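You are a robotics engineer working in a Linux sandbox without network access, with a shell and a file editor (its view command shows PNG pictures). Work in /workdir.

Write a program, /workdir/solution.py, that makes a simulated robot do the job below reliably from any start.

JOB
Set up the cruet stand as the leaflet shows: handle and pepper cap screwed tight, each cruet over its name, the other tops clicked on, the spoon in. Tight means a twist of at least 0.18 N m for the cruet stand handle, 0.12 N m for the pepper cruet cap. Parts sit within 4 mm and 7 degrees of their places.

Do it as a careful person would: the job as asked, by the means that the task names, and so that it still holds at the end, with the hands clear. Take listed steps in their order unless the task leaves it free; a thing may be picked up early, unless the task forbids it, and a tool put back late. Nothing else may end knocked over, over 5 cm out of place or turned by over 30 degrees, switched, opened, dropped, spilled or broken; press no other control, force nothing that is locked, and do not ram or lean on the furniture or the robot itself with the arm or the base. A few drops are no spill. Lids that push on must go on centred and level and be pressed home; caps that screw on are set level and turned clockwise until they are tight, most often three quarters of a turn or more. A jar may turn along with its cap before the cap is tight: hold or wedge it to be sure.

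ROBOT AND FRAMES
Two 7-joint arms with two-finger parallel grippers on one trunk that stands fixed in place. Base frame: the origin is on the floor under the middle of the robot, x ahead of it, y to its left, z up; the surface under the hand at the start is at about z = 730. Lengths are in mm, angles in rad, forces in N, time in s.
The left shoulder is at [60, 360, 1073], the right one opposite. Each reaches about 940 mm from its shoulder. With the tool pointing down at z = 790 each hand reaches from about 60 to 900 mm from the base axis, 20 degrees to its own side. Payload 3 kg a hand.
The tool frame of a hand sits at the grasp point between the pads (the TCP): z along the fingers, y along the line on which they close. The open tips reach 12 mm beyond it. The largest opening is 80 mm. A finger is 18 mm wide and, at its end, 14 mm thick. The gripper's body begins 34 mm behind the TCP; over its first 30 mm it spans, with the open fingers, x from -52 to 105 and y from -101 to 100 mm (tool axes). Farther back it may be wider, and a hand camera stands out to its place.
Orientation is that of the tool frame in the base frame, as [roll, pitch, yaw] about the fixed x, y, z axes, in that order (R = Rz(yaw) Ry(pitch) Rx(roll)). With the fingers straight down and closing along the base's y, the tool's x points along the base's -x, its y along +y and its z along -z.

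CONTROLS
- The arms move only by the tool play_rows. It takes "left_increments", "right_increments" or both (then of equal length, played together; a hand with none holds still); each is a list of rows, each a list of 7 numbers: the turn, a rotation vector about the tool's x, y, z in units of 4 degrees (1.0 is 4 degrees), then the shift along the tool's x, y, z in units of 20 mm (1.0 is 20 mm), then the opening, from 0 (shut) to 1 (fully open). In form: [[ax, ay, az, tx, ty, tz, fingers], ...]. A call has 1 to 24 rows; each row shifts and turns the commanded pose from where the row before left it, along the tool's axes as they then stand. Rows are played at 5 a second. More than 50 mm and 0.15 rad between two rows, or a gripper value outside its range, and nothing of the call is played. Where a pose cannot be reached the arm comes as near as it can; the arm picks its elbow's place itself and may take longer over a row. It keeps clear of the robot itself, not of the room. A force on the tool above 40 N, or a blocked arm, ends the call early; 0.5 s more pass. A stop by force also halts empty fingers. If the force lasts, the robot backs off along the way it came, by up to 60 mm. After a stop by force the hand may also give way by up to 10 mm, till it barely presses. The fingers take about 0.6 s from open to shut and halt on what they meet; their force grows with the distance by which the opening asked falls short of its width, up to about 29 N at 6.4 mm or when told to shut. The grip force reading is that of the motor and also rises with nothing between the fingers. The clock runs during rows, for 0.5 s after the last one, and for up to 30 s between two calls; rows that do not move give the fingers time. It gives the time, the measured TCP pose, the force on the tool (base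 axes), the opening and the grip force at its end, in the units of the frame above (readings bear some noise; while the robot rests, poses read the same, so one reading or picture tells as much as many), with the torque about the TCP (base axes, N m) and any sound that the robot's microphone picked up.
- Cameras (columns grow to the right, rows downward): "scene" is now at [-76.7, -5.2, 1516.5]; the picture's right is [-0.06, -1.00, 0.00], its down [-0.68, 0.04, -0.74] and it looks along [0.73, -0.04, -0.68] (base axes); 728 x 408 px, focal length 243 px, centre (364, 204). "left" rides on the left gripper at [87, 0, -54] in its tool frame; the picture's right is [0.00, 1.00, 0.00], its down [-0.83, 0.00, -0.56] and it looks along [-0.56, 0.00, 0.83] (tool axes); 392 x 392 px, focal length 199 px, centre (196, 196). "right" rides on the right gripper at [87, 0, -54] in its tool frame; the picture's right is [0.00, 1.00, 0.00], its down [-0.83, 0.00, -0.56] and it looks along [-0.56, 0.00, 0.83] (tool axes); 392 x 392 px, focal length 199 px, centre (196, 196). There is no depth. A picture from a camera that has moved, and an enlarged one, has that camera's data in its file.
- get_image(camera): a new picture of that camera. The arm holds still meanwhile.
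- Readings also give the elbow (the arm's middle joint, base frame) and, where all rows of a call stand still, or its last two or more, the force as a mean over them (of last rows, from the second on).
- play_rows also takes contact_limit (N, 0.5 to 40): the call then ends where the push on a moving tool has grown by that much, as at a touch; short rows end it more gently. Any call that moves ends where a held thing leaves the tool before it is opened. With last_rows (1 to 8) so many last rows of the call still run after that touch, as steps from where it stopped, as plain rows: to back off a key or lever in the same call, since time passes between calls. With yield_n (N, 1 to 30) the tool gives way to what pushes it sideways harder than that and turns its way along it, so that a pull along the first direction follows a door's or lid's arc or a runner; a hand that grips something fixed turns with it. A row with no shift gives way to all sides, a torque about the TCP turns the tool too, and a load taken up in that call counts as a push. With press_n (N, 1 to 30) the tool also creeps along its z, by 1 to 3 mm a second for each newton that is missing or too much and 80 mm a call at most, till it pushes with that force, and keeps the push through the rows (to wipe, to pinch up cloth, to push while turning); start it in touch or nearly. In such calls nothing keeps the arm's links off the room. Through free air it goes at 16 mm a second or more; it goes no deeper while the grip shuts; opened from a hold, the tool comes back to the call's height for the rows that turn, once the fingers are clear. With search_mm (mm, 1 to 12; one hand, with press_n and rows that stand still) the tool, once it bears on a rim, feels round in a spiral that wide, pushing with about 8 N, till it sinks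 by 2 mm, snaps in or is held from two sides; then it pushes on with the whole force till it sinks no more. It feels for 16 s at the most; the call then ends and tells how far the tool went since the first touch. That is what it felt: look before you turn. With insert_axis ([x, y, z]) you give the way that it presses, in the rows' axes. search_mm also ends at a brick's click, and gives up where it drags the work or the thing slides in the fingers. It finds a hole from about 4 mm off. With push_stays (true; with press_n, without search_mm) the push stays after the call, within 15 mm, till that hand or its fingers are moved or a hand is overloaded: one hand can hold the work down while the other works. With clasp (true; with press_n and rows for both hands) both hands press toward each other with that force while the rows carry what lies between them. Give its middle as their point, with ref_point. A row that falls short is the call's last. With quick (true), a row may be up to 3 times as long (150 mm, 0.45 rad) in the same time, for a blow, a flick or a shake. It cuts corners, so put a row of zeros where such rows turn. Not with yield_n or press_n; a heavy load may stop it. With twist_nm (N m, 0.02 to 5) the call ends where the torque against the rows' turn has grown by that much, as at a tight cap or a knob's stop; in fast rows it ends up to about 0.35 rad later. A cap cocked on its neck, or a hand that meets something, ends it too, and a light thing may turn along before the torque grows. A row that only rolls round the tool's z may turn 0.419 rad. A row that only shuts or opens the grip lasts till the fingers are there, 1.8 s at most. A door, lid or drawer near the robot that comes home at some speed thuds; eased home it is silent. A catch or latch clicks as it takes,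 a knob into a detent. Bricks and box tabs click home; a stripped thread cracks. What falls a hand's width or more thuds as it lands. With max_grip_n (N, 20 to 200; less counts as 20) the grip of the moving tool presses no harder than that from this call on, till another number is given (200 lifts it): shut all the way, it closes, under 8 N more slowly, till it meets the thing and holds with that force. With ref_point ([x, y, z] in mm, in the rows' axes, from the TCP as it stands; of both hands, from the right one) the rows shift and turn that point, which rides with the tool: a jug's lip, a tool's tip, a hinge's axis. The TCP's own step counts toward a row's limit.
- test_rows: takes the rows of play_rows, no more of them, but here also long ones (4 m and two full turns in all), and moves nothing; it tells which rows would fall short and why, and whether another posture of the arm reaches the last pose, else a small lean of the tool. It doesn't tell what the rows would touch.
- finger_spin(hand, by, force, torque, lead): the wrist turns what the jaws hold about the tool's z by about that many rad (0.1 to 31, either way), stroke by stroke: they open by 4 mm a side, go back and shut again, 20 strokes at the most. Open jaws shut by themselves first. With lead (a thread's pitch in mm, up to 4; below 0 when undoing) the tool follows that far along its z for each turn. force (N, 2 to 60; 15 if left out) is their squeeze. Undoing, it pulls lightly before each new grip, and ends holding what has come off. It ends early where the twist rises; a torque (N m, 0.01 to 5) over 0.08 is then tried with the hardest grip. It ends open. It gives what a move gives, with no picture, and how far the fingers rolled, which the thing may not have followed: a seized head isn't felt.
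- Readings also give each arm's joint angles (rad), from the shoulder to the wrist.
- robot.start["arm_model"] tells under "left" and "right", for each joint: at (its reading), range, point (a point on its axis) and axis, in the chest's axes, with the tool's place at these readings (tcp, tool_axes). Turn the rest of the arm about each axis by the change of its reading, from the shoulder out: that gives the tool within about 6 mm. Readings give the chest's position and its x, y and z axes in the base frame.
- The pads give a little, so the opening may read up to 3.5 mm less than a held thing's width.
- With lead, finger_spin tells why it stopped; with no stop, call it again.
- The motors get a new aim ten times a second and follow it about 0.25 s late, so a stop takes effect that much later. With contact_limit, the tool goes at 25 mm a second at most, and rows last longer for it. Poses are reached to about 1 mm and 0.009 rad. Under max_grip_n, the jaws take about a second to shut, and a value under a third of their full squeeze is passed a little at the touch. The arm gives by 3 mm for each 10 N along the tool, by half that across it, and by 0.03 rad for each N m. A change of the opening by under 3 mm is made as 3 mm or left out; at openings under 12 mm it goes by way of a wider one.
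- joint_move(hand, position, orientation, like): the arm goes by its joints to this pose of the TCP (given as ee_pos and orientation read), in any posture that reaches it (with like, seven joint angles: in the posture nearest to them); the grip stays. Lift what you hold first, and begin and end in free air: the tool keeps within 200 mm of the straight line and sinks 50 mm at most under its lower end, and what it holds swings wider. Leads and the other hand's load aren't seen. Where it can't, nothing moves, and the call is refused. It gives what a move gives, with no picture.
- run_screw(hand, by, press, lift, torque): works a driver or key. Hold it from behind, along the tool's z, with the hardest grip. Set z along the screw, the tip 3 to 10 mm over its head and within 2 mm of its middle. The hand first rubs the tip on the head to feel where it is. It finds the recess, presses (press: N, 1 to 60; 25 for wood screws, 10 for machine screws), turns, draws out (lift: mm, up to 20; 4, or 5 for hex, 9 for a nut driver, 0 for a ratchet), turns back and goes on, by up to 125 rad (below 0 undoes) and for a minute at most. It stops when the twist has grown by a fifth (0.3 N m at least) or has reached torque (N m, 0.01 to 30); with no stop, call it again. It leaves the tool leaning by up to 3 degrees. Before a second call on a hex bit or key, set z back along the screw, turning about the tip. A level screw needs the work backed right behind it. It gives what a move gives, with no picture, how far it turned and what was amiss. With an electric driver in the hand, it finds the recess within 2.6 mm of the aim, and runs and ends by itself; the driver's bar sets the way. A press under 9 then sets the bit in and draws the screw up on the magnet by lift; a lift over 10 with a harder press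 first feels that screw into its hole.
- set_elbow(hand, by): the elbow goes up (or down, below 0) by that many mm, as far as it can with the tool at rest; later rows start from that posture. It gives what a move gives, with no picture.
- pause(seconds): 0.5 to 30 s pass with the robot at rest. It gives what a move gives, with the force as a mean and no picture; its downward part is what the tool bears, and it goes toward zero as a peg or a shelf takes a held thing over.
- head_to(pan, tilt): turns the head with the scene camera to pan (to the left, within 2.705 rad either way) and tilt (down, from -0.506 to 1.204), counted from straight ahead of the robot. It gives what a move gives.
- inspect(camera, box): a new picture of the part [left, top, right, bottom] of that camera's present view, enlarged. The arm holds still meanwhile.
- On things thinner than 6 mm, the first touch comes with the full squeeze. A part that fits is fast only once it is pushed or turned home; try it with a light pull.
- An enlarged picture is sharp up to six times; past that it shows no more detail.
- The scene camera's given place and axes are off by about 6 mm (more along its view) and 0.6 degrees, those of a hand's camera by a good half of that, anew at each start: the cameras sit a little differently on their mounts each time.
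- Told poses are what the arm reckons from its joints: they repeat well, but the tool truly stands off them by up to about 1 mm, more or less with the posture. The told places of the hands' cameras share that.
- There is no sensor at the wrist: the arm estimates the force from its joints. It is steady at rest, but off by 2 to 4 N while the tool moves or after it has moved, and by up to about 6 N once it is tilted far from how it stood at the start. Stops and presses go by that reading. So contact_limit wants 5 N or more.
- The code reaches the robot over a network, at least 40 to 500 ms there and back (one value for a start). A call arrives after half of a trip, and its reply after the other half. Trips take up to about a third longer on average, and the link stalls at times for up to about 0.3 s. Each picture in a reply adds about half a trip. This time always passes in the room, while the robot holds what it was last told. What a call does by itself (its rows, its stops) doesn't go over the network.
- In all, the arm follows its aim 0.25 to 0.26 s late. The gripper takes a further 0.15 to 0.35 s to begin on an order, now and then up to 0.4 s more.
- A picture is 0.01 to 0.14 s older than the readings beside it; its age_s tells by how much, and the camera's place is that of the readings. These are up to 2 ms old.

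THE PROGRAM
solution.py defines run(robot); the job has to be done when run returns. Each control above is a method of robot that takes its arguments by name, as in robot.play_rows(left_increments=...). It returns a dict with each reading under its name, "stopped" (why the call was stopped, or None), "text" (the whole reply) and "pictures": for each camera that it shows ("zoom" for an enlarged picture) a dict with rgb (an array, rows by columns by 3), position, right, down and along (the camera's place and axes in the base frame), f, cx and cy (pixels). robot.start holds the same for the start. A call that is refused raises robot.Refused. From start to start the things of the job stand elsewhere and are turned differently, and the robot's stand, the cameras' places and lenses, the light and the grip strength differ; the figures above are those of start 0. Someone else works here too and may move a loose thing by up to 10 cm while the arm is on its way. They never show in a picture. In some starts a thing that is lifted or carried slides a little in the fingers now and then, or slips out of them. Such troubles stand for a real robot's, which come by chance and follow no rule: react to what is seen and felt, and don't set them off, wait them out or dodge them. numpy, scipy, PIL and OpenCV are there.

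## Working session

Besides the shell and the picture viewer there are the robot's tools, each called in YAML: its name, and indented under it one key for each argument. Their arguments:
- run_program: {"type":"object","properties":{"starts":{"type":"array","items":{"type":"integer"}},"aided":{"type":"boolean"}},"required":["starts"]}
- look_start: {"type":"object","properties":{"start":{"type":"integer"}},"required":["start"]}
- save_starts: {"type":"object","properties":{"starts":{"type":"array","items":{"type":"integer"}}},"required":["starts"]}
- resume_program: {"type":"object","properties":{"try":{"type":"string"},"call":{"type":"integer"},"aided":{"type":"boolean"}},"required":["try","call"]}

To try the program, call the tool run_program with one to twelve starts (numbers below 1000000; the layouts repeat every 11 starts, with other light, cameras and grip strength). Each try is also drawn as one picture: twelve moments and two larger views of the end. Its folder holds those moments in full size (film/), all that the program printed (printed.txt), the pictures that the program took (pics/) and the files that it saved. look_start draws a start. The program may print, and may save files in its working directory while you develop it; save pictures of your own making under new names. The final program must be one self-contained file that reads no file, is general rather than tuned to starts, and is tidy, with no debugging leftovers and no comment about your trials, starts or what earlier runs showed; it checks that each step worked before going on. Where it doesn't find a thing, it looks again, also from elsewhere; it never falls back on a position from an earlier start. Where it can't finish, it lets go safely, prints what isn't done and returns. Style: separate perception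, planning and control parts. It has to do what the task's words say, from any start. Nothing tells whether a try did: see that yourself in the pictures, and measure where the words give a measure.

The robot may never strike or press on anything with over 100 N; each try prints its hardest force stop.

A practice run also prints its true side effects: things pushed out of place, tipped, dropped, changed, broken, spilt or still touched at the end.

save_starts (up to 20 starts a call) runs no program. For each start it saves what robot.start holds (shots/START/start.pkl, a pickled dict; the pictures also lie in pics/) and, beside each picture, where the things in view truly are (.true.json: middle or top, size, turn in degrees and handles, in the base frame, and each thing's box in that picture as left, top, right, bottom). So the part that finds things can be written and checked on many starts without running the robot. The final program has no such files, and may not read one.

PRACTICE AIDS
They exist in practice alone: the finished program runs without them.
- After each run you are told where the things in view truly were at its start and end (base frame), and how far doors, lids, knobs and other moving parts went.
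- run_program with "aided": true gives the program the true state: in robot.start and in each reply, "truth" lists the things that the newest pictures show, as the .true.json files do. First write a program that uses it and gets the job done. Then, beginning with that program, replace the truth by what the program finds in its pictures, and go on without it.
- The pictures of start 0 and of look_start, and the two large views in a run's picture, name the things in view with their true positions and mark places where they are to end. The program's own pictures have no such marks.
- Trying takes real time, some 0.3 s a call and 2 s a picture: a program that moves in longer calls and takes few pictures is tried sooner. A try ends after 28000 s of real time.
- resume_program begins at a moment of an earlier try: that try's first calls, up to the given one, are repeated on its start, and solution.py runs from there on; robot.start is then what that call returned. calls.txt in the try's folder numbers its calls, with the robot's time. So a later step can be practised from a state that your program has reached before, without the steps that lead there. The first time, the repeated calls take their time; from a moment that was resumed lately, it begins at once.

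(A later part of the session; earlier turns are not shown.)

```bash
cd /workdir && ls -la . src dev tmp | head -120 && cat src/a_geometry.py
```

```text
.:
total 72
drwxr-xr-x 10 agent agent  4096 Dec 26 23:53 .
drwxr-xr-x 22 root  root   4096 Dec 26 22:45 ..
drwxr-xr-x  2 agent agent  4096 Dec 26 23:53 data
drwxr-xr-x  2 agent agent  4096 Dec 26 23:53 dev
-rwxr-xr-x  1 agent agent   919 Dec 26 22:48 mont.py
drwxr-xr-x  2 agent agent  4096 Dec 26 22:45 pics
drwxr-xr-x 43 agent agent  4096 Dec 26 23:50 runs
drwxr-xr-x 22 agent agent  4096 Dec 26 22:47 shots
-rw-r--r--  1 agent agent 26277 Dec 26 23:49 solution.py
drwxr-xr-x  2 agent agent  4096 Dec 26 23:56 src
drwxr-xr-x  3 agent agent  4096 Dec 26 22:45 start0
drwxr-xr-x  2 agent agent  4096 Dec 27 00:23 tmp

dev:
total 28
drwxr-xr-x  2 agent agent 4096 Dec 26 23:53 .
drwxr-xr-x 10 agent agent 4096 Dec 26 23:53 ..
-rw-r--r--  1 agent agent 3469 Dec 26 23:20 base0.py
-rw-r--r--  1 agent agent 2011 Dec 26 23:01 exp0.py
-rw-r--r--  1 agent agent 3294 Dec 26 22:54 kin0.py
-rw-r--r--  1 agent agent 2613 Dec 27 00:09 lib.py
-rw-r--r--  1 agent agent 2564 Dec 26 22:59 meas.py

src:
total 56
drwxr-xr-x  2 agent agent  4096 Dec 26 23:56 .
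drwxr-xr-x 10 agent agent  4096 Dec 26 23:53 ..
-rw-r--r--  1 agent agent 14456 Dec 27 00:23 a_geometry.py
-rw-r--r--  1 agent agent  6984 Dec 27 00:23 b_parts.py
-rw-r--r--  1 agent agent 16433 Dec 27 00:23 c_perception.py
-rw-r--r--  1 agent agent  3872 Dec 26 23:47 kin.py

tmp:
total 5916
drwxr-xr-x  2 agent agent    4096 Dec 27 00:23 .
drwxr-xr-x 10 agent agent    4096 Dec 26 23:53 ..
-rw-r--r--  1 agent agent 1282234 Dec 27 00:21 a.png
-rw-r--r--  1 agent agent 4211521 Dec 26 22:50 b.png
-rw-r--r--  1 agent agent    2932 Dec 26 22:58 cal.py
-rw-r--r--  1 agent agent     272 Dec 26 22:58 cal0.npy
-rw-r--r--  1 agent agent    8395 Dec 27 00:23 cals.pkl
-rw-r--r--  1 agent agent    1223 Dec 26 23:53 col.py
-rw-r--r--  1 agent agent   37873 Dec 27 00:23 joined.py
-rw-r--r--  1 agent agent     398 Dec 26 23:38 k.py
-rw-r--r--  1 agent agent     605 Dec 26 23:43 m.py
-rw-r--r--  1 agent agent     860 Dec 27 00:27 o1
-rw-r--r--  1 agent agent     820 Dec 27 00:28 o2
-rw-r--r--  1 agent agent  377687 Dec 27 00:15 prof
-rw-r--r--  1 agent agent    2552 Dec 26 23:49 run.py
-rw-r--r--  1 agent agent     706 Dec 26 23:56 t1.py
-rw-r--r--  1 agent agent     769 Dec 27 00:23 t2.py
-rw-r--r--  1 agent agent    1819 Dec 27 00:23 t3.py
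-rw-r--r--  1 agent agent     746 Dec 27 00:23 t4.py
-rw-r--r--  1 agent agent    2130 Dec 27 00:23 t5.py
-rw-r--r--  1 agent agent    1631 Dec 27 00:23 t6.py
-rw-r--r--  1 agent agent    1792 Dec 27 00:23 t7.py
-rw-r--r--  1 agent agent    1189 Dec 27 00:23 t8.py
-rw-r--r--  1 agent agent     508 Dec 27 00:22 t9.py
-rw-r--r--  1 agent agent    2576 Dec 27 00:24 w0.pkl
-rw-r--r--  1 agent agent    2576 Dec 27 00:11 w1.pkl
-rw-r--r--  1 agent agent    2576 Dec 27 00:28 w10.pkl
-rw-r--r--  1 agent agent    2576 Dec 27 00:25 w2.pkl
-rw-r--r--  1 agent agent    2576 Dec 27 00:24 w3.pkl
-rw-r--r--  1 agent agent    2576 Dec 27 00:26 w4.pkl
-rw-r--r--  1 agent agent    2576 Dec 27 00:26 w5.pkl
-rw-r--r--  1 agent agent    2576 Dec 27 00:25 w6.pkl
-rw-r--r--  1 agent agent    2576 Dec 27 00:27 w7.pkl
-rw-r--r--  1 agent agent    2576 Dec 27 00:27 w8.pkl
-rw-r--r--  1 agent agent    2576 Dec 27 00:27 w9.pkl
"""Sets up a cruet stand with two arms and their hand cameras.

The program has five parts: geometry and the shapes of the things, perception
(outlines of those shapes fitted to pictures), planning (grasps, put-down spots
and ways that keep clear of everything), control (the robot's calls) and the job
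itself.  Lengths are in mm, angles in degrees unless a name says otherwise, and
poses are 4 x 4 matrices in the base frame.
"""
from collections import namedtuple

import cv2
import numpy as np
from scipy.spatial.transform import Rotation

# =============================================================================
# Geometry
# =============================================================================

X, Y, UP = np.eye(3)


def unit(v):
    v = np.asarray(v, float)
    return v / (np.linalg.norm(v, axis=-1, keepdims=True) + 1e-12)


def dot(a, b):
    return (a * b).sum(-1)


def pose_of(rotation=np.eye(3), position=(0, 0, 0)):
    rotation, position = np.asarray(rotation), np.asarray(position)
    pose = np.zeros(np.broadcast_shapes(rotation.shape[:-2], position.shape[:-1]) + (4, 4))
    pose[..., :3, :3], pose[..., :3, 3], pose[..., 3, 3] = rotation, position, 1
    return pose


def shift(*vector):
    return pose_of(position=np.hstack(vector))


def turn(axis, angle, about=(0, 0, 0)):
    """The turn by an angle (or several) round an axis through a point."""
    vector = np.multiply.outer(np.radians(angle), axis)
    rotation = Rotation.from_rotvec(vector).as_matrix()
    return pose_of(rotation, about - rotation @ np.asarray(about, float))


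def inverse(pose):
    rotation = np.swapaxes(pose[..., :3, :3], -1, -2)
    return pose_of(rotation, -(rotation @ pose[..., :3, 3:])[..., 0])


def carry(pose, points):
    return np.asarray(points) @ np.swapaxes(pose[..., :3, :3], -1, -2) + (
        pose[:3, 3] if pose.ndim == 2 else pose[..., None, :3, 3])


def aligning(a, b):
    """The shortest turn that takes direction a to direction b."""
    axis = np.cross(a, b)
    return turn(unit(axis) if np.linalg.norm(axis) > 1e-6 else X, angle_between(a, b))


def angle_between(a, b):
    return np.degrees(np.arccos(np.clip(dot(unit(a), unit(b)), -1, 1)))


def heading(vector):
    return np.degrees(np.arctan2(vector[..., 1], vector[..., 0]))


def wrap(angle, period=360.0):
    return (angle + period / 2) % period - period / 2


def step_between(a, b):
    """The shift (base axes) and the rotation vector (a's axes, rad) from pose a to pose b."""
    return b[:3, 3] - a[:3, 3], Rotation.from_matrix(a[:3, :3].T @ b[:3, :3]).as_rotvec()


def subdivide(poses, length, angle):
    """Poses along a chain of straight pieces, at most that far apart, without the first."""
    chain = []
    for a, b in zip(poses, poses[1:]):
        move, spin = step_between(a, b)
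        count = int(np.ceil(max(np.linalg.norm(move) / length,
                                np.degrees(np.linalg.norm(spin)) / angle, 1e-6)))
        parts = np.arange(1, count + 1)[:, None] / count
        chain.extend(pose_of(a[:3, :3] @ Rotation.from_rotvec(parts * spin).as_matrix(),
                             a[:3, 3] + parts * move))
    return np.array(chain)


def pointing(azimuth, lean, roll=0):
    """A tool whose fingers lean from straight down toward an azimuth.

    With roll 0 the camera is on the low, near side; with roll 180 on the high, far side.
    """
    return turn(UP, azimuth) @ turn(Y, 180 - np.asarray(lean)) @ turn(UP, roll)


def placed(pose, position):
    return pose_of(pose[..., :3, :3], position)


# =============================================================================
# Shapes
# =============================================================================

YELLOW, RED, BLACK, CREAM, BLUE, STEEL, WOOD, BAIZE, CLEAR = range(9)

# Where two faces meet: point, direction, both normals, the way across, both colours, length.
Seams = namedtuple("Seams", "point tangent normal_a normal_b across colour_a colour_b length")
# What a camera sees of the seams: `inside` is the colour on the side that `outward` leaves.
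Outline = namedtuple("Outline", "point outward inside length")


def joined(records):
    return type(records[0])(*map(np.concatenate, zip(*records)))


def selected(record, which):
    return type(record)(*(field[which] for field in record))


class Turned:
    """A round solid, from its profile: (radius, height, colour of the next stretch) points."""

    CELL, RIM = 0.25, 4.0

    def __init__(self, profile, place=np.eye(4)):
        self.place = place
        self.corners = np.array([p[:2] for p in profile], float)
        self.colours = []
        for p in profile[:-1]:
            self.colours.append(p[2] if len(p) > 2 else self.colours[-1])
        self.opaque = any(colour != CLEAR for colour in self.colours)
        self.low = np.array([0, self.corners[:, 1].min() - self.RIM])
        self.high = self.corners.max(0) + self.RIM
        cells = np.stack(np.meshgrid(*(np.arange(a, b + 1, self.CELL)
                                       for a, b in zip(self.low, self.high)), indexing="ij"), -1)
        nearest, inside = np.inf, False
        for a, b in zip(self.corners, np.roll(self.corners, -1, 0)):
            if a[0] or b[0]:
                along = np.clip((cells - a) @ (b - a) / (dot(b - a, b - a) + 1e-9), 0, 1)
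                nearest = np.minimum(nearest, np.linalg.norm(
                    cells - a - along[..., None] * (b - a), axis=-1))
            if a[1] != b[1]:
                crossing = a[0] + (cells[..., 1] - a[1]) * (b[0] - a[0]) / (b[1] - a[1])
                inside = inside ^ (((a[1] > cells[..., 1]) != (b[1] > cells[..., 1]))
                                   & (cells[..., 0] < crossing))
        self.table = np.where(inside, -nearest, nearest).astype(np.float32)

    def distance(self, points):
        flat = np.stack([np.hypot(points[..., 0], points[..., 1]), points[..., 2]], -1)
        near = np.clip(flat, self.low, self.high)
        cell = ((near - self.low) / self.CELL + 0.5).astype(int)
        value, beyond = self.table[cell[..., 0], cell[..., 1]], np.linalg.norm(flat - near, axis=-1)
        return np.where(beyond > 0, np.hypot(value, beyond), value)

    @staticmethod
    def spun(flat, angles):
        return np.stack([flat[0] * np.cos(angles), flat[0] * np.sin(angles),
                         np.full_like(angles, flat[1])], -1)

    def stations(self, spacing):
        """Points along the profile, with the number of their stretch and their length."""
        for i, (a, b) in enumerate(zip(self.corners, self.corners[1:])):
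            count = int(np.ceil(np.linalg.norm(b - a) / spacing))
            for k in range(count):
                yield a + (b - a) * (k + 0.5) / count, i, np.linalg.norm(b - a) / count

    def surface(self, spacing):
        rings = [*self.corners, *(flat for flat, _, length in self.stations(spacing)
                                  if length > spacing / 2)]
        return np.concatenate([
            self.spun(flat, np.linspace(0, 2 * np.pi, 1 + int(6.3 * flat[0] / spacing), False))
            for flat in rings])

    def seams(self):
        runs = unit(np.diff(self.corners, axis=0))
        normals = runs[:, ::-1] * [1, -1]
        closed = np.allclose(self.corners[0], self.corners[-1])
        found = []

        def add(flat, angles, a, b, spread, length):
            same = np.ones(len(angles))
            along, around = self.spun(runs[a] + runs[b], angles), self.spun(X, angles + np.pi / 2)
            tangent, across = (unit(along), around) if spread else (around, along)
            found.append(Seams(
                self.spun(flat, angles), tangent, self.spun(normals[a], angles - spread),
                self.spun(normals[b], angles + spread), across,
                same.astype(int) * self.colours[a], same.astype(int) * self.colours[b],
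                same * length))

        for i in range(0 if closed else 1, len(runs)):
            radius = self.corners[i, 0]
            angles = np.linspace(0, 2 * np.pi, int(np.clip(3 * radius, 8, 90)), False)
            add(self.corners[i], angles, i - 1, i, 0, 2 * np.pi * radius / len(angles))
        angles = np.linspace(0, 2 * np.pi, 48, False)
        for flat, i, length in self.stations(2.5):
            if abs(runs[i, 1]) > 0.05:
                add(flat, angles, i, i, np.pi / 48, length)
        return joined(found)


class Block:
    """A box between two corners; without a colour it takes up room but is not seen."""

    def __init__(self, low, high, colour=None, place=np.eye(4)):
        self.place = place @ shift(np.add(low, high) / 2)
        self.half, self.colour = np.abs(np.subtract(high, low)) / 2, colour
        self.opaque = colour is not None

    def distance(self, points):
        out = np.abs(points) - self.half
        return np.linalg.norm(np.maximum(out, 0), axis=-1) + np.minimum(out.max(-1), 0)

    def surface(self, spacing):
        spacing = max(spacing, self.half.max() / 20)
        grid = np.stack(np.meshgrid(*(np.linspace(-h, h, 2 + int(2 * h / spacing))
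                                      for h in self.half)), -1).reshape(-1, 3)
        return grid[self.distance(grid) > -1e-6]

    def seams(self):
        found = []
        for along in range(3):
            tangent, a, b = np.roll(np.eye(3), -along, 0)
            count = int(np.clip(self.half[along], 1, 60))
            stations = (np.arange(count)[:, None] + 0.5) / count * 2 - 1
            for side_a, side_b in ((a, b), (a, -b), (-a, b), (-a, -b)):
                same = np.ones((count, 1))
                found.append(Seams(
                    (stations * tangent + side_a + side_b) * self.half, same * tangent,
                    same * side_a, same * side_b, same * (side_b - side_a),
                    *[np.full(count, self.colour if self.opaque else CLEAR)] * 2,
                    np.full(count, 2 * self.half[along] / count * self.opaque)))
        return joined(found)


class Shape:
    """A rigid thing made of solids; z is its axis and its foot is at z = 0.

    Its vagueness is how much thinner or thicker it may look: polished steel fades at its sides.
    """

    def __init__(self, *solids, is_round=False, vagueness=0.1):
        self.solids, self.is_round, self.vagueness = solids, is_round, vagueness
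        self.frames = [inverse(solid.place) for solid in solids]
        self.points = np.concatenate([carry(s.place, s.surface(3.5)) for s in solids])
        self.centre = (self.points.min(0) + self.points.max(0)) / 2 * (UP if is_round else 1)
        self.radius = np.linalg.norm(self.points - self.centre, axis=1).max()
        seams = []
        for solid in solids:
            own, rotation = solid.seams(), solid.place[:3, :3].T
            seams.append(Seams(carry(solid.place, own.point),
                               *(vector @ rotation for vector in own[1:5]), *own[5:]))
        self.seams = joined(seams)
        self.known_outlines = {}

    def distance(self, points, opaque_only=False):
        return np.min([solid.distance(carry(frame, points))
                       for solid, frame in zip(self.solids, self.frames)
                       if solid.opaque or not opaque_only], 0)

    def blocks(self, origins, rays, limit=np.inf, margin=-0.3):
        """Which of the rays come within a margin of the opaque part of the shape."""
        offset = self.centre - origins
        along = dot(offset, rays)
        chord = (self.radius + margin) ** 2 - dot(offset, offset) + along ** 2
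        half = np.sqrt(np.maximum(chord, 0))
        reach, end = np.maximum(along - half, 1.5), np.minimum(along + half, limit)
        origins, hit = origins + 0 * rays, np.zeros(len(rays), bool)
        live = np.flatnonzero((chord > 0) & (reach < end))
        while len(live):
            gap = self.distance(origins[live] + reach[live, None] * rays[live], True) - margin
            hit[live[gap < 0]] = True
            reach[live] += np.maximum(gap, 1.5)
            live = live[~hit[live] & (reach[live] < end[live])]
        return hit

    def outline(self, eye, up):
        """The silhouettes and colour borders seen from a point, all in the shape's own frame.

        Steel that mirrors what lies below it has no colour of its own.
        """
        s, ray, sides = self.seams, unit(eye - self.seams.point), []
        for normal, colour in ((s.normal_a, s.colour_a), (s.normal_b, s.colour_b)):
            facing = dot(ray, normal)
            dark = (colour == STEEL) & (2 * facing * (normal @ up) - ray @ up < -0.45)
            sides += [facing > 0, np.where(dark, CLEAR, colour)]
        front_a, colour_a, front_b, colour_b = sides
        rim = front_a != front_b
        first = np.where(rim, front_a, colour_a < colour_b)
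        border = front_a & front_b & (colour_a != colour_b)
        crease = front_a & front_b & (dot(s.normal_a, s.normal_b) < 0.75) & (s.colour_a < STEEL)
        keep = (rim | border | crease) & (s.length > 0)
        inside = np.where(rim | border, np.where(first, colour_a, colour_b), CLEAR)[keep]
        s, rim, first, ray = selected(s, keep), rim[keep], first[keep], ray[keep]
        normal = np.cross(s.tangent, ray)
        away = np.where(rim, dot(normal, s.normal_a + s.normal_b),
                        dot(normal, s.across) * np.where(first, 1, -1))
        lines = Outline(s.point, unit(normal) * np.sign(away)[:, None], inside,
                        s.length * np.linalg.norm(normal, axis=1))
        hidden = self.blocks(lines.point, ray)
        hidden |= rim & self.blocks(lines.point + 0.8 * lines.outward, -ray)
        return selected(lines, ~hidden)

    def rough_outline(self, direction, up, count=56):
        """Evenly spread points of the coloured outline from afar; kept for the next time."""
        spin = turn(UP, heading(direction) * self.is_round)[:3, :3]
        key = tuple(np.round(direction @ spin * 5)), tuple(np.round(up @ spin * 2))
        if key not in self.known_outlines:
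            lines = self.outline(self.centre + 2000 * unit(key[0]), unit(key[1]))
            total = np.cumsum(lines.length * np.where(lines.inside == CLEAR, 0.001, 1))
            marks = (np.arange(count) + 0.5) / count * total[-1]
            self.known_outlines[key] = selected(lines, np.searchsorted(total, marks))
        point, outward, colour, _ = self.known_outlines[key]
        return point @ spin.T, outward @ spin.T, colour


Body = namedtuple("Body", "shape pose")
```

```bash
cd /workdir && cat src/b_parts.py src/kin.py dev/lib.py
```

```text
# =============================================================================
# The things of the job, and the gripper
# =============================================================================

PITCH = 28.28           # each name lies this far from the post, along and across the base
PLATE = 14.0            # height of the base's plate
BOARD_THICKNESS = 12.0
NAMES = {"oil cruet": (YELLOW, 1, 1), "pepper cruet": (BLACK, 1, -1),
         "mustard cruet": (CREAM, -1, 1), "vinegar cruet": (RED, -1, -1)}


def spot(radius, colour, x, y, z):
    return Turned([(radius + 0.5, 0, STEEL), (radius, 0, colour), (0, 0)], shift(x, y, z))


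def cruet(colour, level, *glass):
    filling = Turned([(0, 3, colour), (level, 3), (level, 40, CLEAR), (19.1, 40, colour),
                      (19.1, 50, CLEAR), (level, 50, colour), (0, 50)])
    return filling, Turned([(0, 0, CLEAR), (17.5, 0), (19, 1.5), (19, 52), *glass])


def stopper(colour, *head):
    return Turned([(0, 0, colour), (4.5, 0), (6.15, 1.7), (6.15, 12), (10, 12), (10, 14.5),
                   (5, 15.5), *head])


def cap(z=0.0):
    holes = [(0, 0)] + [(5.5 * np.cos(a), 5.5 * np.sin(a)) for a in np.arange(6) * np.pi / 3]
    return (Turned([(0, 12, STEEL), (14, 12), (14, 0), (17, 0), (17, 14), (15.5, 19.5),
                    (12, 23.5), (8, 26), (0, 26)], shift(0, 0, z)),
            *(spot(1.2, BLACK, x, y, z + 26) for x, y in holes))


def holder(inner, outer, height, x, y):
    return Turned([(inner, 0, WOOD), (outer, 0), (outer, height), (inner, height), (inner, 0)],
                  shift(x, y, BOARD_THICKNESS))


BOTTLE_NECK = (10.5, 68), (10.5, 84), (7.7, 84), (6.5, 82.5), (6.5, 68), (0, 68)
PEPPER = cruet(BLACK, 17, (13.5, 58), (13.5, 70), (0, 70))
RING = [(19.7, 0, STEEL), (23.5, 0), (23.5, 9), (20.7, 9), (19.7, 8), (19.7, 0)]
BOW = [(19.4 + 3.8 * np.cos(a), 3.8 * np.sin(a), STEEL) for a in np.linspace(0, 2 * np.pi, 13)]

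BASE = Shape(
    Turned([(0, 0, STEEL), (74, 0), (74, 6), (69, PLATE), (12, PLATE), (7.5, 22), (7.5, 38),
            (9, 45), (0, 45)]),
    Block((-5.5, -5.5, 45), (5.5, 5.5, 65), STEEL),
    Turned([(0, 65, STEEL), (3, 65), (3, 80), (0, 80)]),
    *(spot(17.85, colour, i * PITCH, j * PITCH, PLATE + 0.3) for colour, i, j in NAMES.values()))
TABLE = Shape(Block((-600, -900, -40), (600, 900, 0)))
BOARD = Shape(Block((-150, -370, 0), (150, 370, BOARD_THICKNESS), BAIZE))
HOLDERS = Shape(holder(6.5, 14, 12, -55, 150), holder(6.5, 14, 12, -55, 225),
                holder(14.5, 20, 8, -57, -150), holder(5.3, 13, 44, -45, -315),
                holder(0, 2.5, 14, 100, -145))
LEAFLET = Shape(*(Block((0, -210, 0), (thickness, 210, length), colour,
                        turn(UP, side) @ shift(-96.5, 0, 0) @ turn(Y, 20))
                  for side in (0, 180) for thickness, length, colour in ((1, 282, CREAM), (20, 255, None))))

# anchor: a point deep in the part's colour.  bands: (from, to, radius) where it may be gripped.
# host and seat: what it goes on, and where.  depth: how far it goes in.
Part = namedtuple("Part", "shape colour anchor tilts bands host seat depth grain",
                  defaults=[(), None, None, 0, 1])


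def on_name(name, shape, anchor, *bands):
    colour, i, j = NAMES[name]
    return Part(Shape(*shape, is_round=True), colour, anchor, (0, 90), bands, "base",
                shift(i * PITCH, j * PITCH, PLATE), 40)


PARTS = {
    "board": Part(BOARD, BAIZE, (0, 0, 0), (0,), grain=7),
    "leaflet": Part(LEAFLET, CREAM, (-96.5, 0, 0), (0,), grain=6),
    "base": Part(BASE, YELLOW, (PITCH + 10, PITCH, PLATE), (0,)),
    "frame": Part(
        Shape(*(Block((5.8, -10.3, 0), (10.3, 10.3, 21), STEEL, turn(UP, 90 * k)) for k in range(4)),
              *(Turned(RING, shift(i * PITCH, j * PITCH, 0)) for _, i, j in NAMES.values()),
              vagueness=0.4),
        STEEL, (0, 8, 20), (0,), [(9.5, 21, 10.3)], "base", shift(0, 0, 45), 35),
    "handle": Part(
        Shape(Turned([(0, 0, STEEL), (9, 0), (9, 22), (6.2, 28), (4.9, 36), (4.9, 55), (7.5, 66),
                      (3, 75), (0, 75)]),
              Turned(BOW, shift(0, 0, 92) @ turn(X, 90)), vagueness=0.5),
        STEEL, (0, 0, 12), (92,), [(1, 22, 9), (34, 56, 4.9)], "base", shift(0, 0, 66), 14),
    "oil cruet": on_name("oil cruet", cruet(YELLOW, 16.5, *BOTTLE_NECK), (0, 0, 40),
                         (2, 52, 19.1), (68, 84, 10.5)),
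    "vinegar cruet": on_name("vinegar cruet", cruet(RED, 16.5, *BOTTLE_NECK), (0, 0, 40),
                             (2, 52, 19.1), (68, 84, 10.5)),
    "pepper cruet": on_name("pepper cruet", PEPPER, (0, 0, 40), (2, 52, 19.1), (58, 70, 13.5)),
    "mustard cruet": on_name(
        "mustard cruet", [Turned([(0, 0, CREAM), (17.5, 0), (19, 1.5), (19, 64), (15.5, 64),
                                  (14.5, 63, CLEAR), (14.5, 5), (0, 5)])], (17, 0, 60), (2, 64, 19)),
    "oil stopper": Part(
        Shape(stopper(YELLOW, (8.7, 18.5), (11.5, 24.5), (11.5, 31), (6, 37), (0, 37)),
              is_round=True),
        YELLOW, (0, 0, 27), (82, 0), [(24.5, 31, 11.5)], "oil cruet", shift(0, 0, 72), 12),
    "vinegar stopper": Part(
        Shape(stopper(RED, (10.5, 19), (10.5, 29), (2, 43), (0, 43)), is_round=True),
        RED, (0, 0, 24), (91, 0), [(19, 29, 10.5)], "vinegar cruet", shift(0, 0, 72), 12),
    "pepper cap": Part(Shape(*cap(), vagueness=0.7), STEEL, (10, 0, 23), (0, 90), [(0, 14, 17)],
                       "pepper cruet", shift(0, 0, 60), 10),
    "mustard lid": Part(
        Shape(Turned([(5.2, 0, BLUE), (13, 0), (14, 1), (14, 5), (19, 5), (19, 14), (17, 16),
                      (7, 16), (5.2, 14.2), (5.2, 0)]), is_round=True),
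        BLUE, (12, 0, 10), (0, 90, 180), [(5, 14, 19)], "mustard cruet", shift(0, 0, 59), 5),
    "spoon": Part(
        Shape(Turned([(0, 0, STEEL), (1.5, 0), (4.2, 5), (4.2, 10), (1.7, 18), (1.7, 34),
                      (4.8, 37), (4.8, 42.5, CREAM), (8.5, 42.5), (8.5, 44.5), (6.4, 47),
                      (6.8, 64), (3, 68), (0, 68)]), is_round=True),
        CREAM, (0, 0, 55), (95,), [(47, 64, 6.7)], "mustard lid", shift(0, 0, -26.5), 42.5),
}
CAPPED = PARTS["pepper cruet"]._replace(shape=Shape(*PEPPER, *cap(60), is_round=True),
                                        bands=[(2, 52, 19.1), (60, 74, 17)])

# In the tool frame; the finger is the one on the +y side, with its pad at y = 0.
FINGER = Shape(Block((-9, 0, -6), (9, 14, 12), BLACK), Block((-10, 0.5, -14), (10, 20, -6), BLACK),
               Block((-10.5, 1, -34), (10.5, 27, -14), BLACK))
PALM = Shape(Block((-21, -101, -70), (21, 101, -34), CREAM), Block((-32, -101, -107), (32, 101, -70)),
             Block((-52, -17, -77), (0, 17, -43)), Block((70, -20, -80), (105, 20, -45)),
             Block((0, -10, -100), (80, 10, -70)), Block((-44, -90, -165), (44, 90, -107)))


def gripper_bodies(tool, opening):
    return [Body(PALM, tool), *(Body(FINGER, tool @ turn(UP, side) @ shift(0, opening / 2, 0))
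                                for side in (0, 180))]




class Kinematics:
    """The postures of one arm, in closed form for a row of angles of its last joint."""

    UPPER, FORE, BEND, OFFSET, HAND = 316.0, 384.0, 82.5, 88.0, 207.0

    def __init__(self, start, hand):
        model = start["arm_model"][hand]
        self.shoulder = np.add(start["chest position"], model["point"][0])
        self.limits = np.array(model["range"])
        self.signs = np.where((np.arange(7) % 2 == 0) & (hand == "left"), -1, 1)

    def postures(self, tools, count):
        """Joint angles, room to the joints' limits, wrist, elbow and wrist axis of each."""
        def inner(a, b):
            return dot(a, b)[..., None]

        def swing(a, b, axis):
            return np.arctan2(inner(np.cross(a, b), axis), inner(a, b))

        x, y, z, tcp = (tools[:, None, :3, i] for i in range(4))
        q7 = np.linspace(*self.limits[6], count + 2)[None, 1:-1, None] * self.signs[6]
        side = np.sin(q7) * y - np.cos(q7) * x
        wrist = tcp - self.HAND * z - self.OFFSET * side - self.shoulder
        upper, fore = np.hypot(self.UPPER, self.BEND), np.hypot(self.FORE, self.BEND)
        stretch = (inner(wrist, wrist) - upper ** 2 - fore ** 2) / (2 * upper * fore)
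        q4 = (np.arccos(np.clip(stretch, -1, 1)) + np.arctan2(self.BEND, self.UPPER)
              + np.arctan2(self.BEND, self.FORE))
        along = self.FORE + self.UPPER * np.cos(q4) + self.BEND * np.sin(q4)
        across = self.BEND * np.cos(q4) - self.UPPER * np.sin(q4) - self.BEND
        cosine = along / np.hypot(inner(wrist, z), inner(wrist, side))
        wrist_axis, found = np.cross(side, z), []
        for flip in (1, -1):
            q6 = np.arctan2(inner(wrist, side), inner(wrist, z))
            q6 = (q6 + flip * np.arccos(np.clip(cosine, -1, 1)) + 1.5) % (2 * np.pi) - 1.5
            forearm = np.cos(q6) * z + np.sin(q6) * side
            normal = (wrist - along * forearm) / across
            elbow_axis = np.cross(forearm, normal)
            arm = np.cos(q4) * forearm - np.sin(q4) * normal
            q1, q2 = np.arctan2(arm[..., 1:2], arm[..., :1]), np.arccos(np.clip(arm[..., 2:], -1, 1))
            elbow = self.UPPER * arm + self.BEND * np.cross(elbow_axis, arm)
            for q1, q2 in ((q1, q2), (q1 - np.pi * np.sign(q1), -q2)):
                q3 = swing(np.concatenate([-np.sin(q1), np.cos(q1), 0 * q1], -1), elbow_axis, arm)
                q5 = swing(elbow_axis, wrist_axis, forearm)
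                joints = np.concatenate([q1, q2, q3, q4, q5, q6, q7 + 0 * q1], -1) * self.signs
                room = np.minimum(joints - self.limits[:, 0], self.limits[:, 1] - joints).min(-1)
                room = np.minimum(room, q4[..., 0] - 0.55)
                found.append((joints, np.where(np.maximum(stretch, cosine)[..., 0] < 1, room, -1),
                              wrist + self.shoulder, elbow + self.shoulder, wrist_axis))
        return [np.concatenate(field, 1) for field in zip(*found)]

    def best(self, tools, near=None, count=36):
        """The easiest posture for each tool pose: its joints, its room and balls round the arm."""
        tools = np.reshape(tools, (-1, 4, 4))
        joints, room, wrist, elbow, axis = self.postures(tools, count)
        strain = (np.abs(joints) @ [0.2, 0, 0.2, 0, 0.08, 0, 0] - 3 * np.minimum(room, 0.4)
                  - elbow[..., 2] / 500 + 20 * (room < 0.05))
        if near is not None:
            strain += 0.3 * np.abs(joints - near).sum(-1)
        pick = np.arange(len(tools)), strain.argmin(1)
        wrist, elbow, axis = wrist[pick], elbow[pick], axis[pick]
        balls = np.stack([*(tools[:, :3, 3] - back * tools[:, :3, 2] for back in (195, 245)),
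                          wrist + 30 * axis, wrist - 30 * axis,
                          *(wrist + (elbow - wrist) * part for part in (0.2, 0.4, 0.7))], 1)
        return joints[pick], room[pick], balls
import pickle,glob,sys,time,os
def load(*names):
    g={'__name__':'sol'}
    src=''.join(open(f).read() for f in sorted(glob.glob('/workdir/src/[a-y]_*.py')) if not names or os.path.basename(f)[0] in names)
    open('/workdir/tmp/joined.py','w').write(src)
    exec(compile(src,'/workdir/tmp/joined.py','exec'),g); return g
import numpy as np, cv2
np.set_printoptions(suppress=True,linewidth=200,precision=2)
TRUE={'base':'cruet stand base','frame':'cruet ring frame','handle':'cruet stand handle','pepper cap':'pepper cruet cap','mustard lid':'mustard cruet lid','spoon':'mustard spoon','board':'green baize board','leaflet':'cruet stand leaflet'}
def tname(n): return TRUE.get(n,n)
def overlay(g,view,bodies,about=None,rad=None,size=392,others=()):
    im=np.clip(view.rgb*view.camera.gain,0,255).astype(np.uint8)[...,::-1]
    if about is None: c=view.size/2; h=view.size[0]/2
    else:
        c,sc=view.project(about); h=rad*sc
    k=size/(2*h); M=np.array([[k,0,-(c[0]-h-0.5)*k-0.5],[0,k,-(c[1]-h-0.5)*k-0.5]])
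    im=cv2.warpAffine(im,M,(size,size),flags=cv2.INTER_CUBIC)
    for b in bodies:
        L=view.visible_outline(b,[o for o in others if o is not b])
        uv=(view.project(g['carry'](b.pose,L.point))[0]-(c-h))*k
        for (u,v),col in zip(uv,L.inside):
            if 0<=u<size and 0<=v<size: im[max(int(v-.5),0):int(v+1.5),max(int(u-.5),0):int(u+1.5)]=(255,255,0) if col==8 else (255,0,255)
    return im
def sheet(ims,cols,path='/workdir/tmp/a.png'):
    ims=list(ims)
    while len(ims)%cols: ims.append(ims[0]*0)
    cv2.imwrite(path,np.vstack([np.hstack(ims[i:i+cols]) for i in range(0,len(ims),cols)]))
def label(im,t):
    im=np.ascontiguousarray(im); cv2.putText(im,t,(3,12),0,0.42,(0,0,0),3); cv2.putText(im,t,(3,12),0,0.42,(0,255,255),1); return im
PAL=np.array([(0,255,255),(0,0,255),(90,90,90),(255,255,255),(255,0,0),(0,0,0),(30,90,150),(0,90,0),(0,0,0)],float)
def classes(g,view):
    return (g['colour_shares'](view.rgb*view.camera.gain)@PAL).clip(0,255).astype(np.uint8)
def views_of(g,s):
    d=pickle.load(open(f'/workdir/data/{s}.pkl','rb')); cams={}; V=[]
    for v in d['views']:
        cam=cams.setdefault(v['hand'],g['Camera'](v['pic'],v['tool']))
        w=g['View'](cam,v['pic'],v['tool'],v['opening']); w.tag=v['tag']; w.hand=v['hand']; V.append(w)
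    return d['truth'],cams,V
def true_pose(g,T,n,guess=None):
    t=T[tname(n)]; sh=g['PARTS'][n].shape
    if t['tilt']<3: R=g['turn'](g['UP'],t['yaw'])
    else: R=g['placed'](guess,(0,0,0))
    P=g['placed'](R,np.array(t['centre'],float)-g['carry'](R,sh.centre))
    if t['tilt']<3: P[2,3]=741.7
    return P
```

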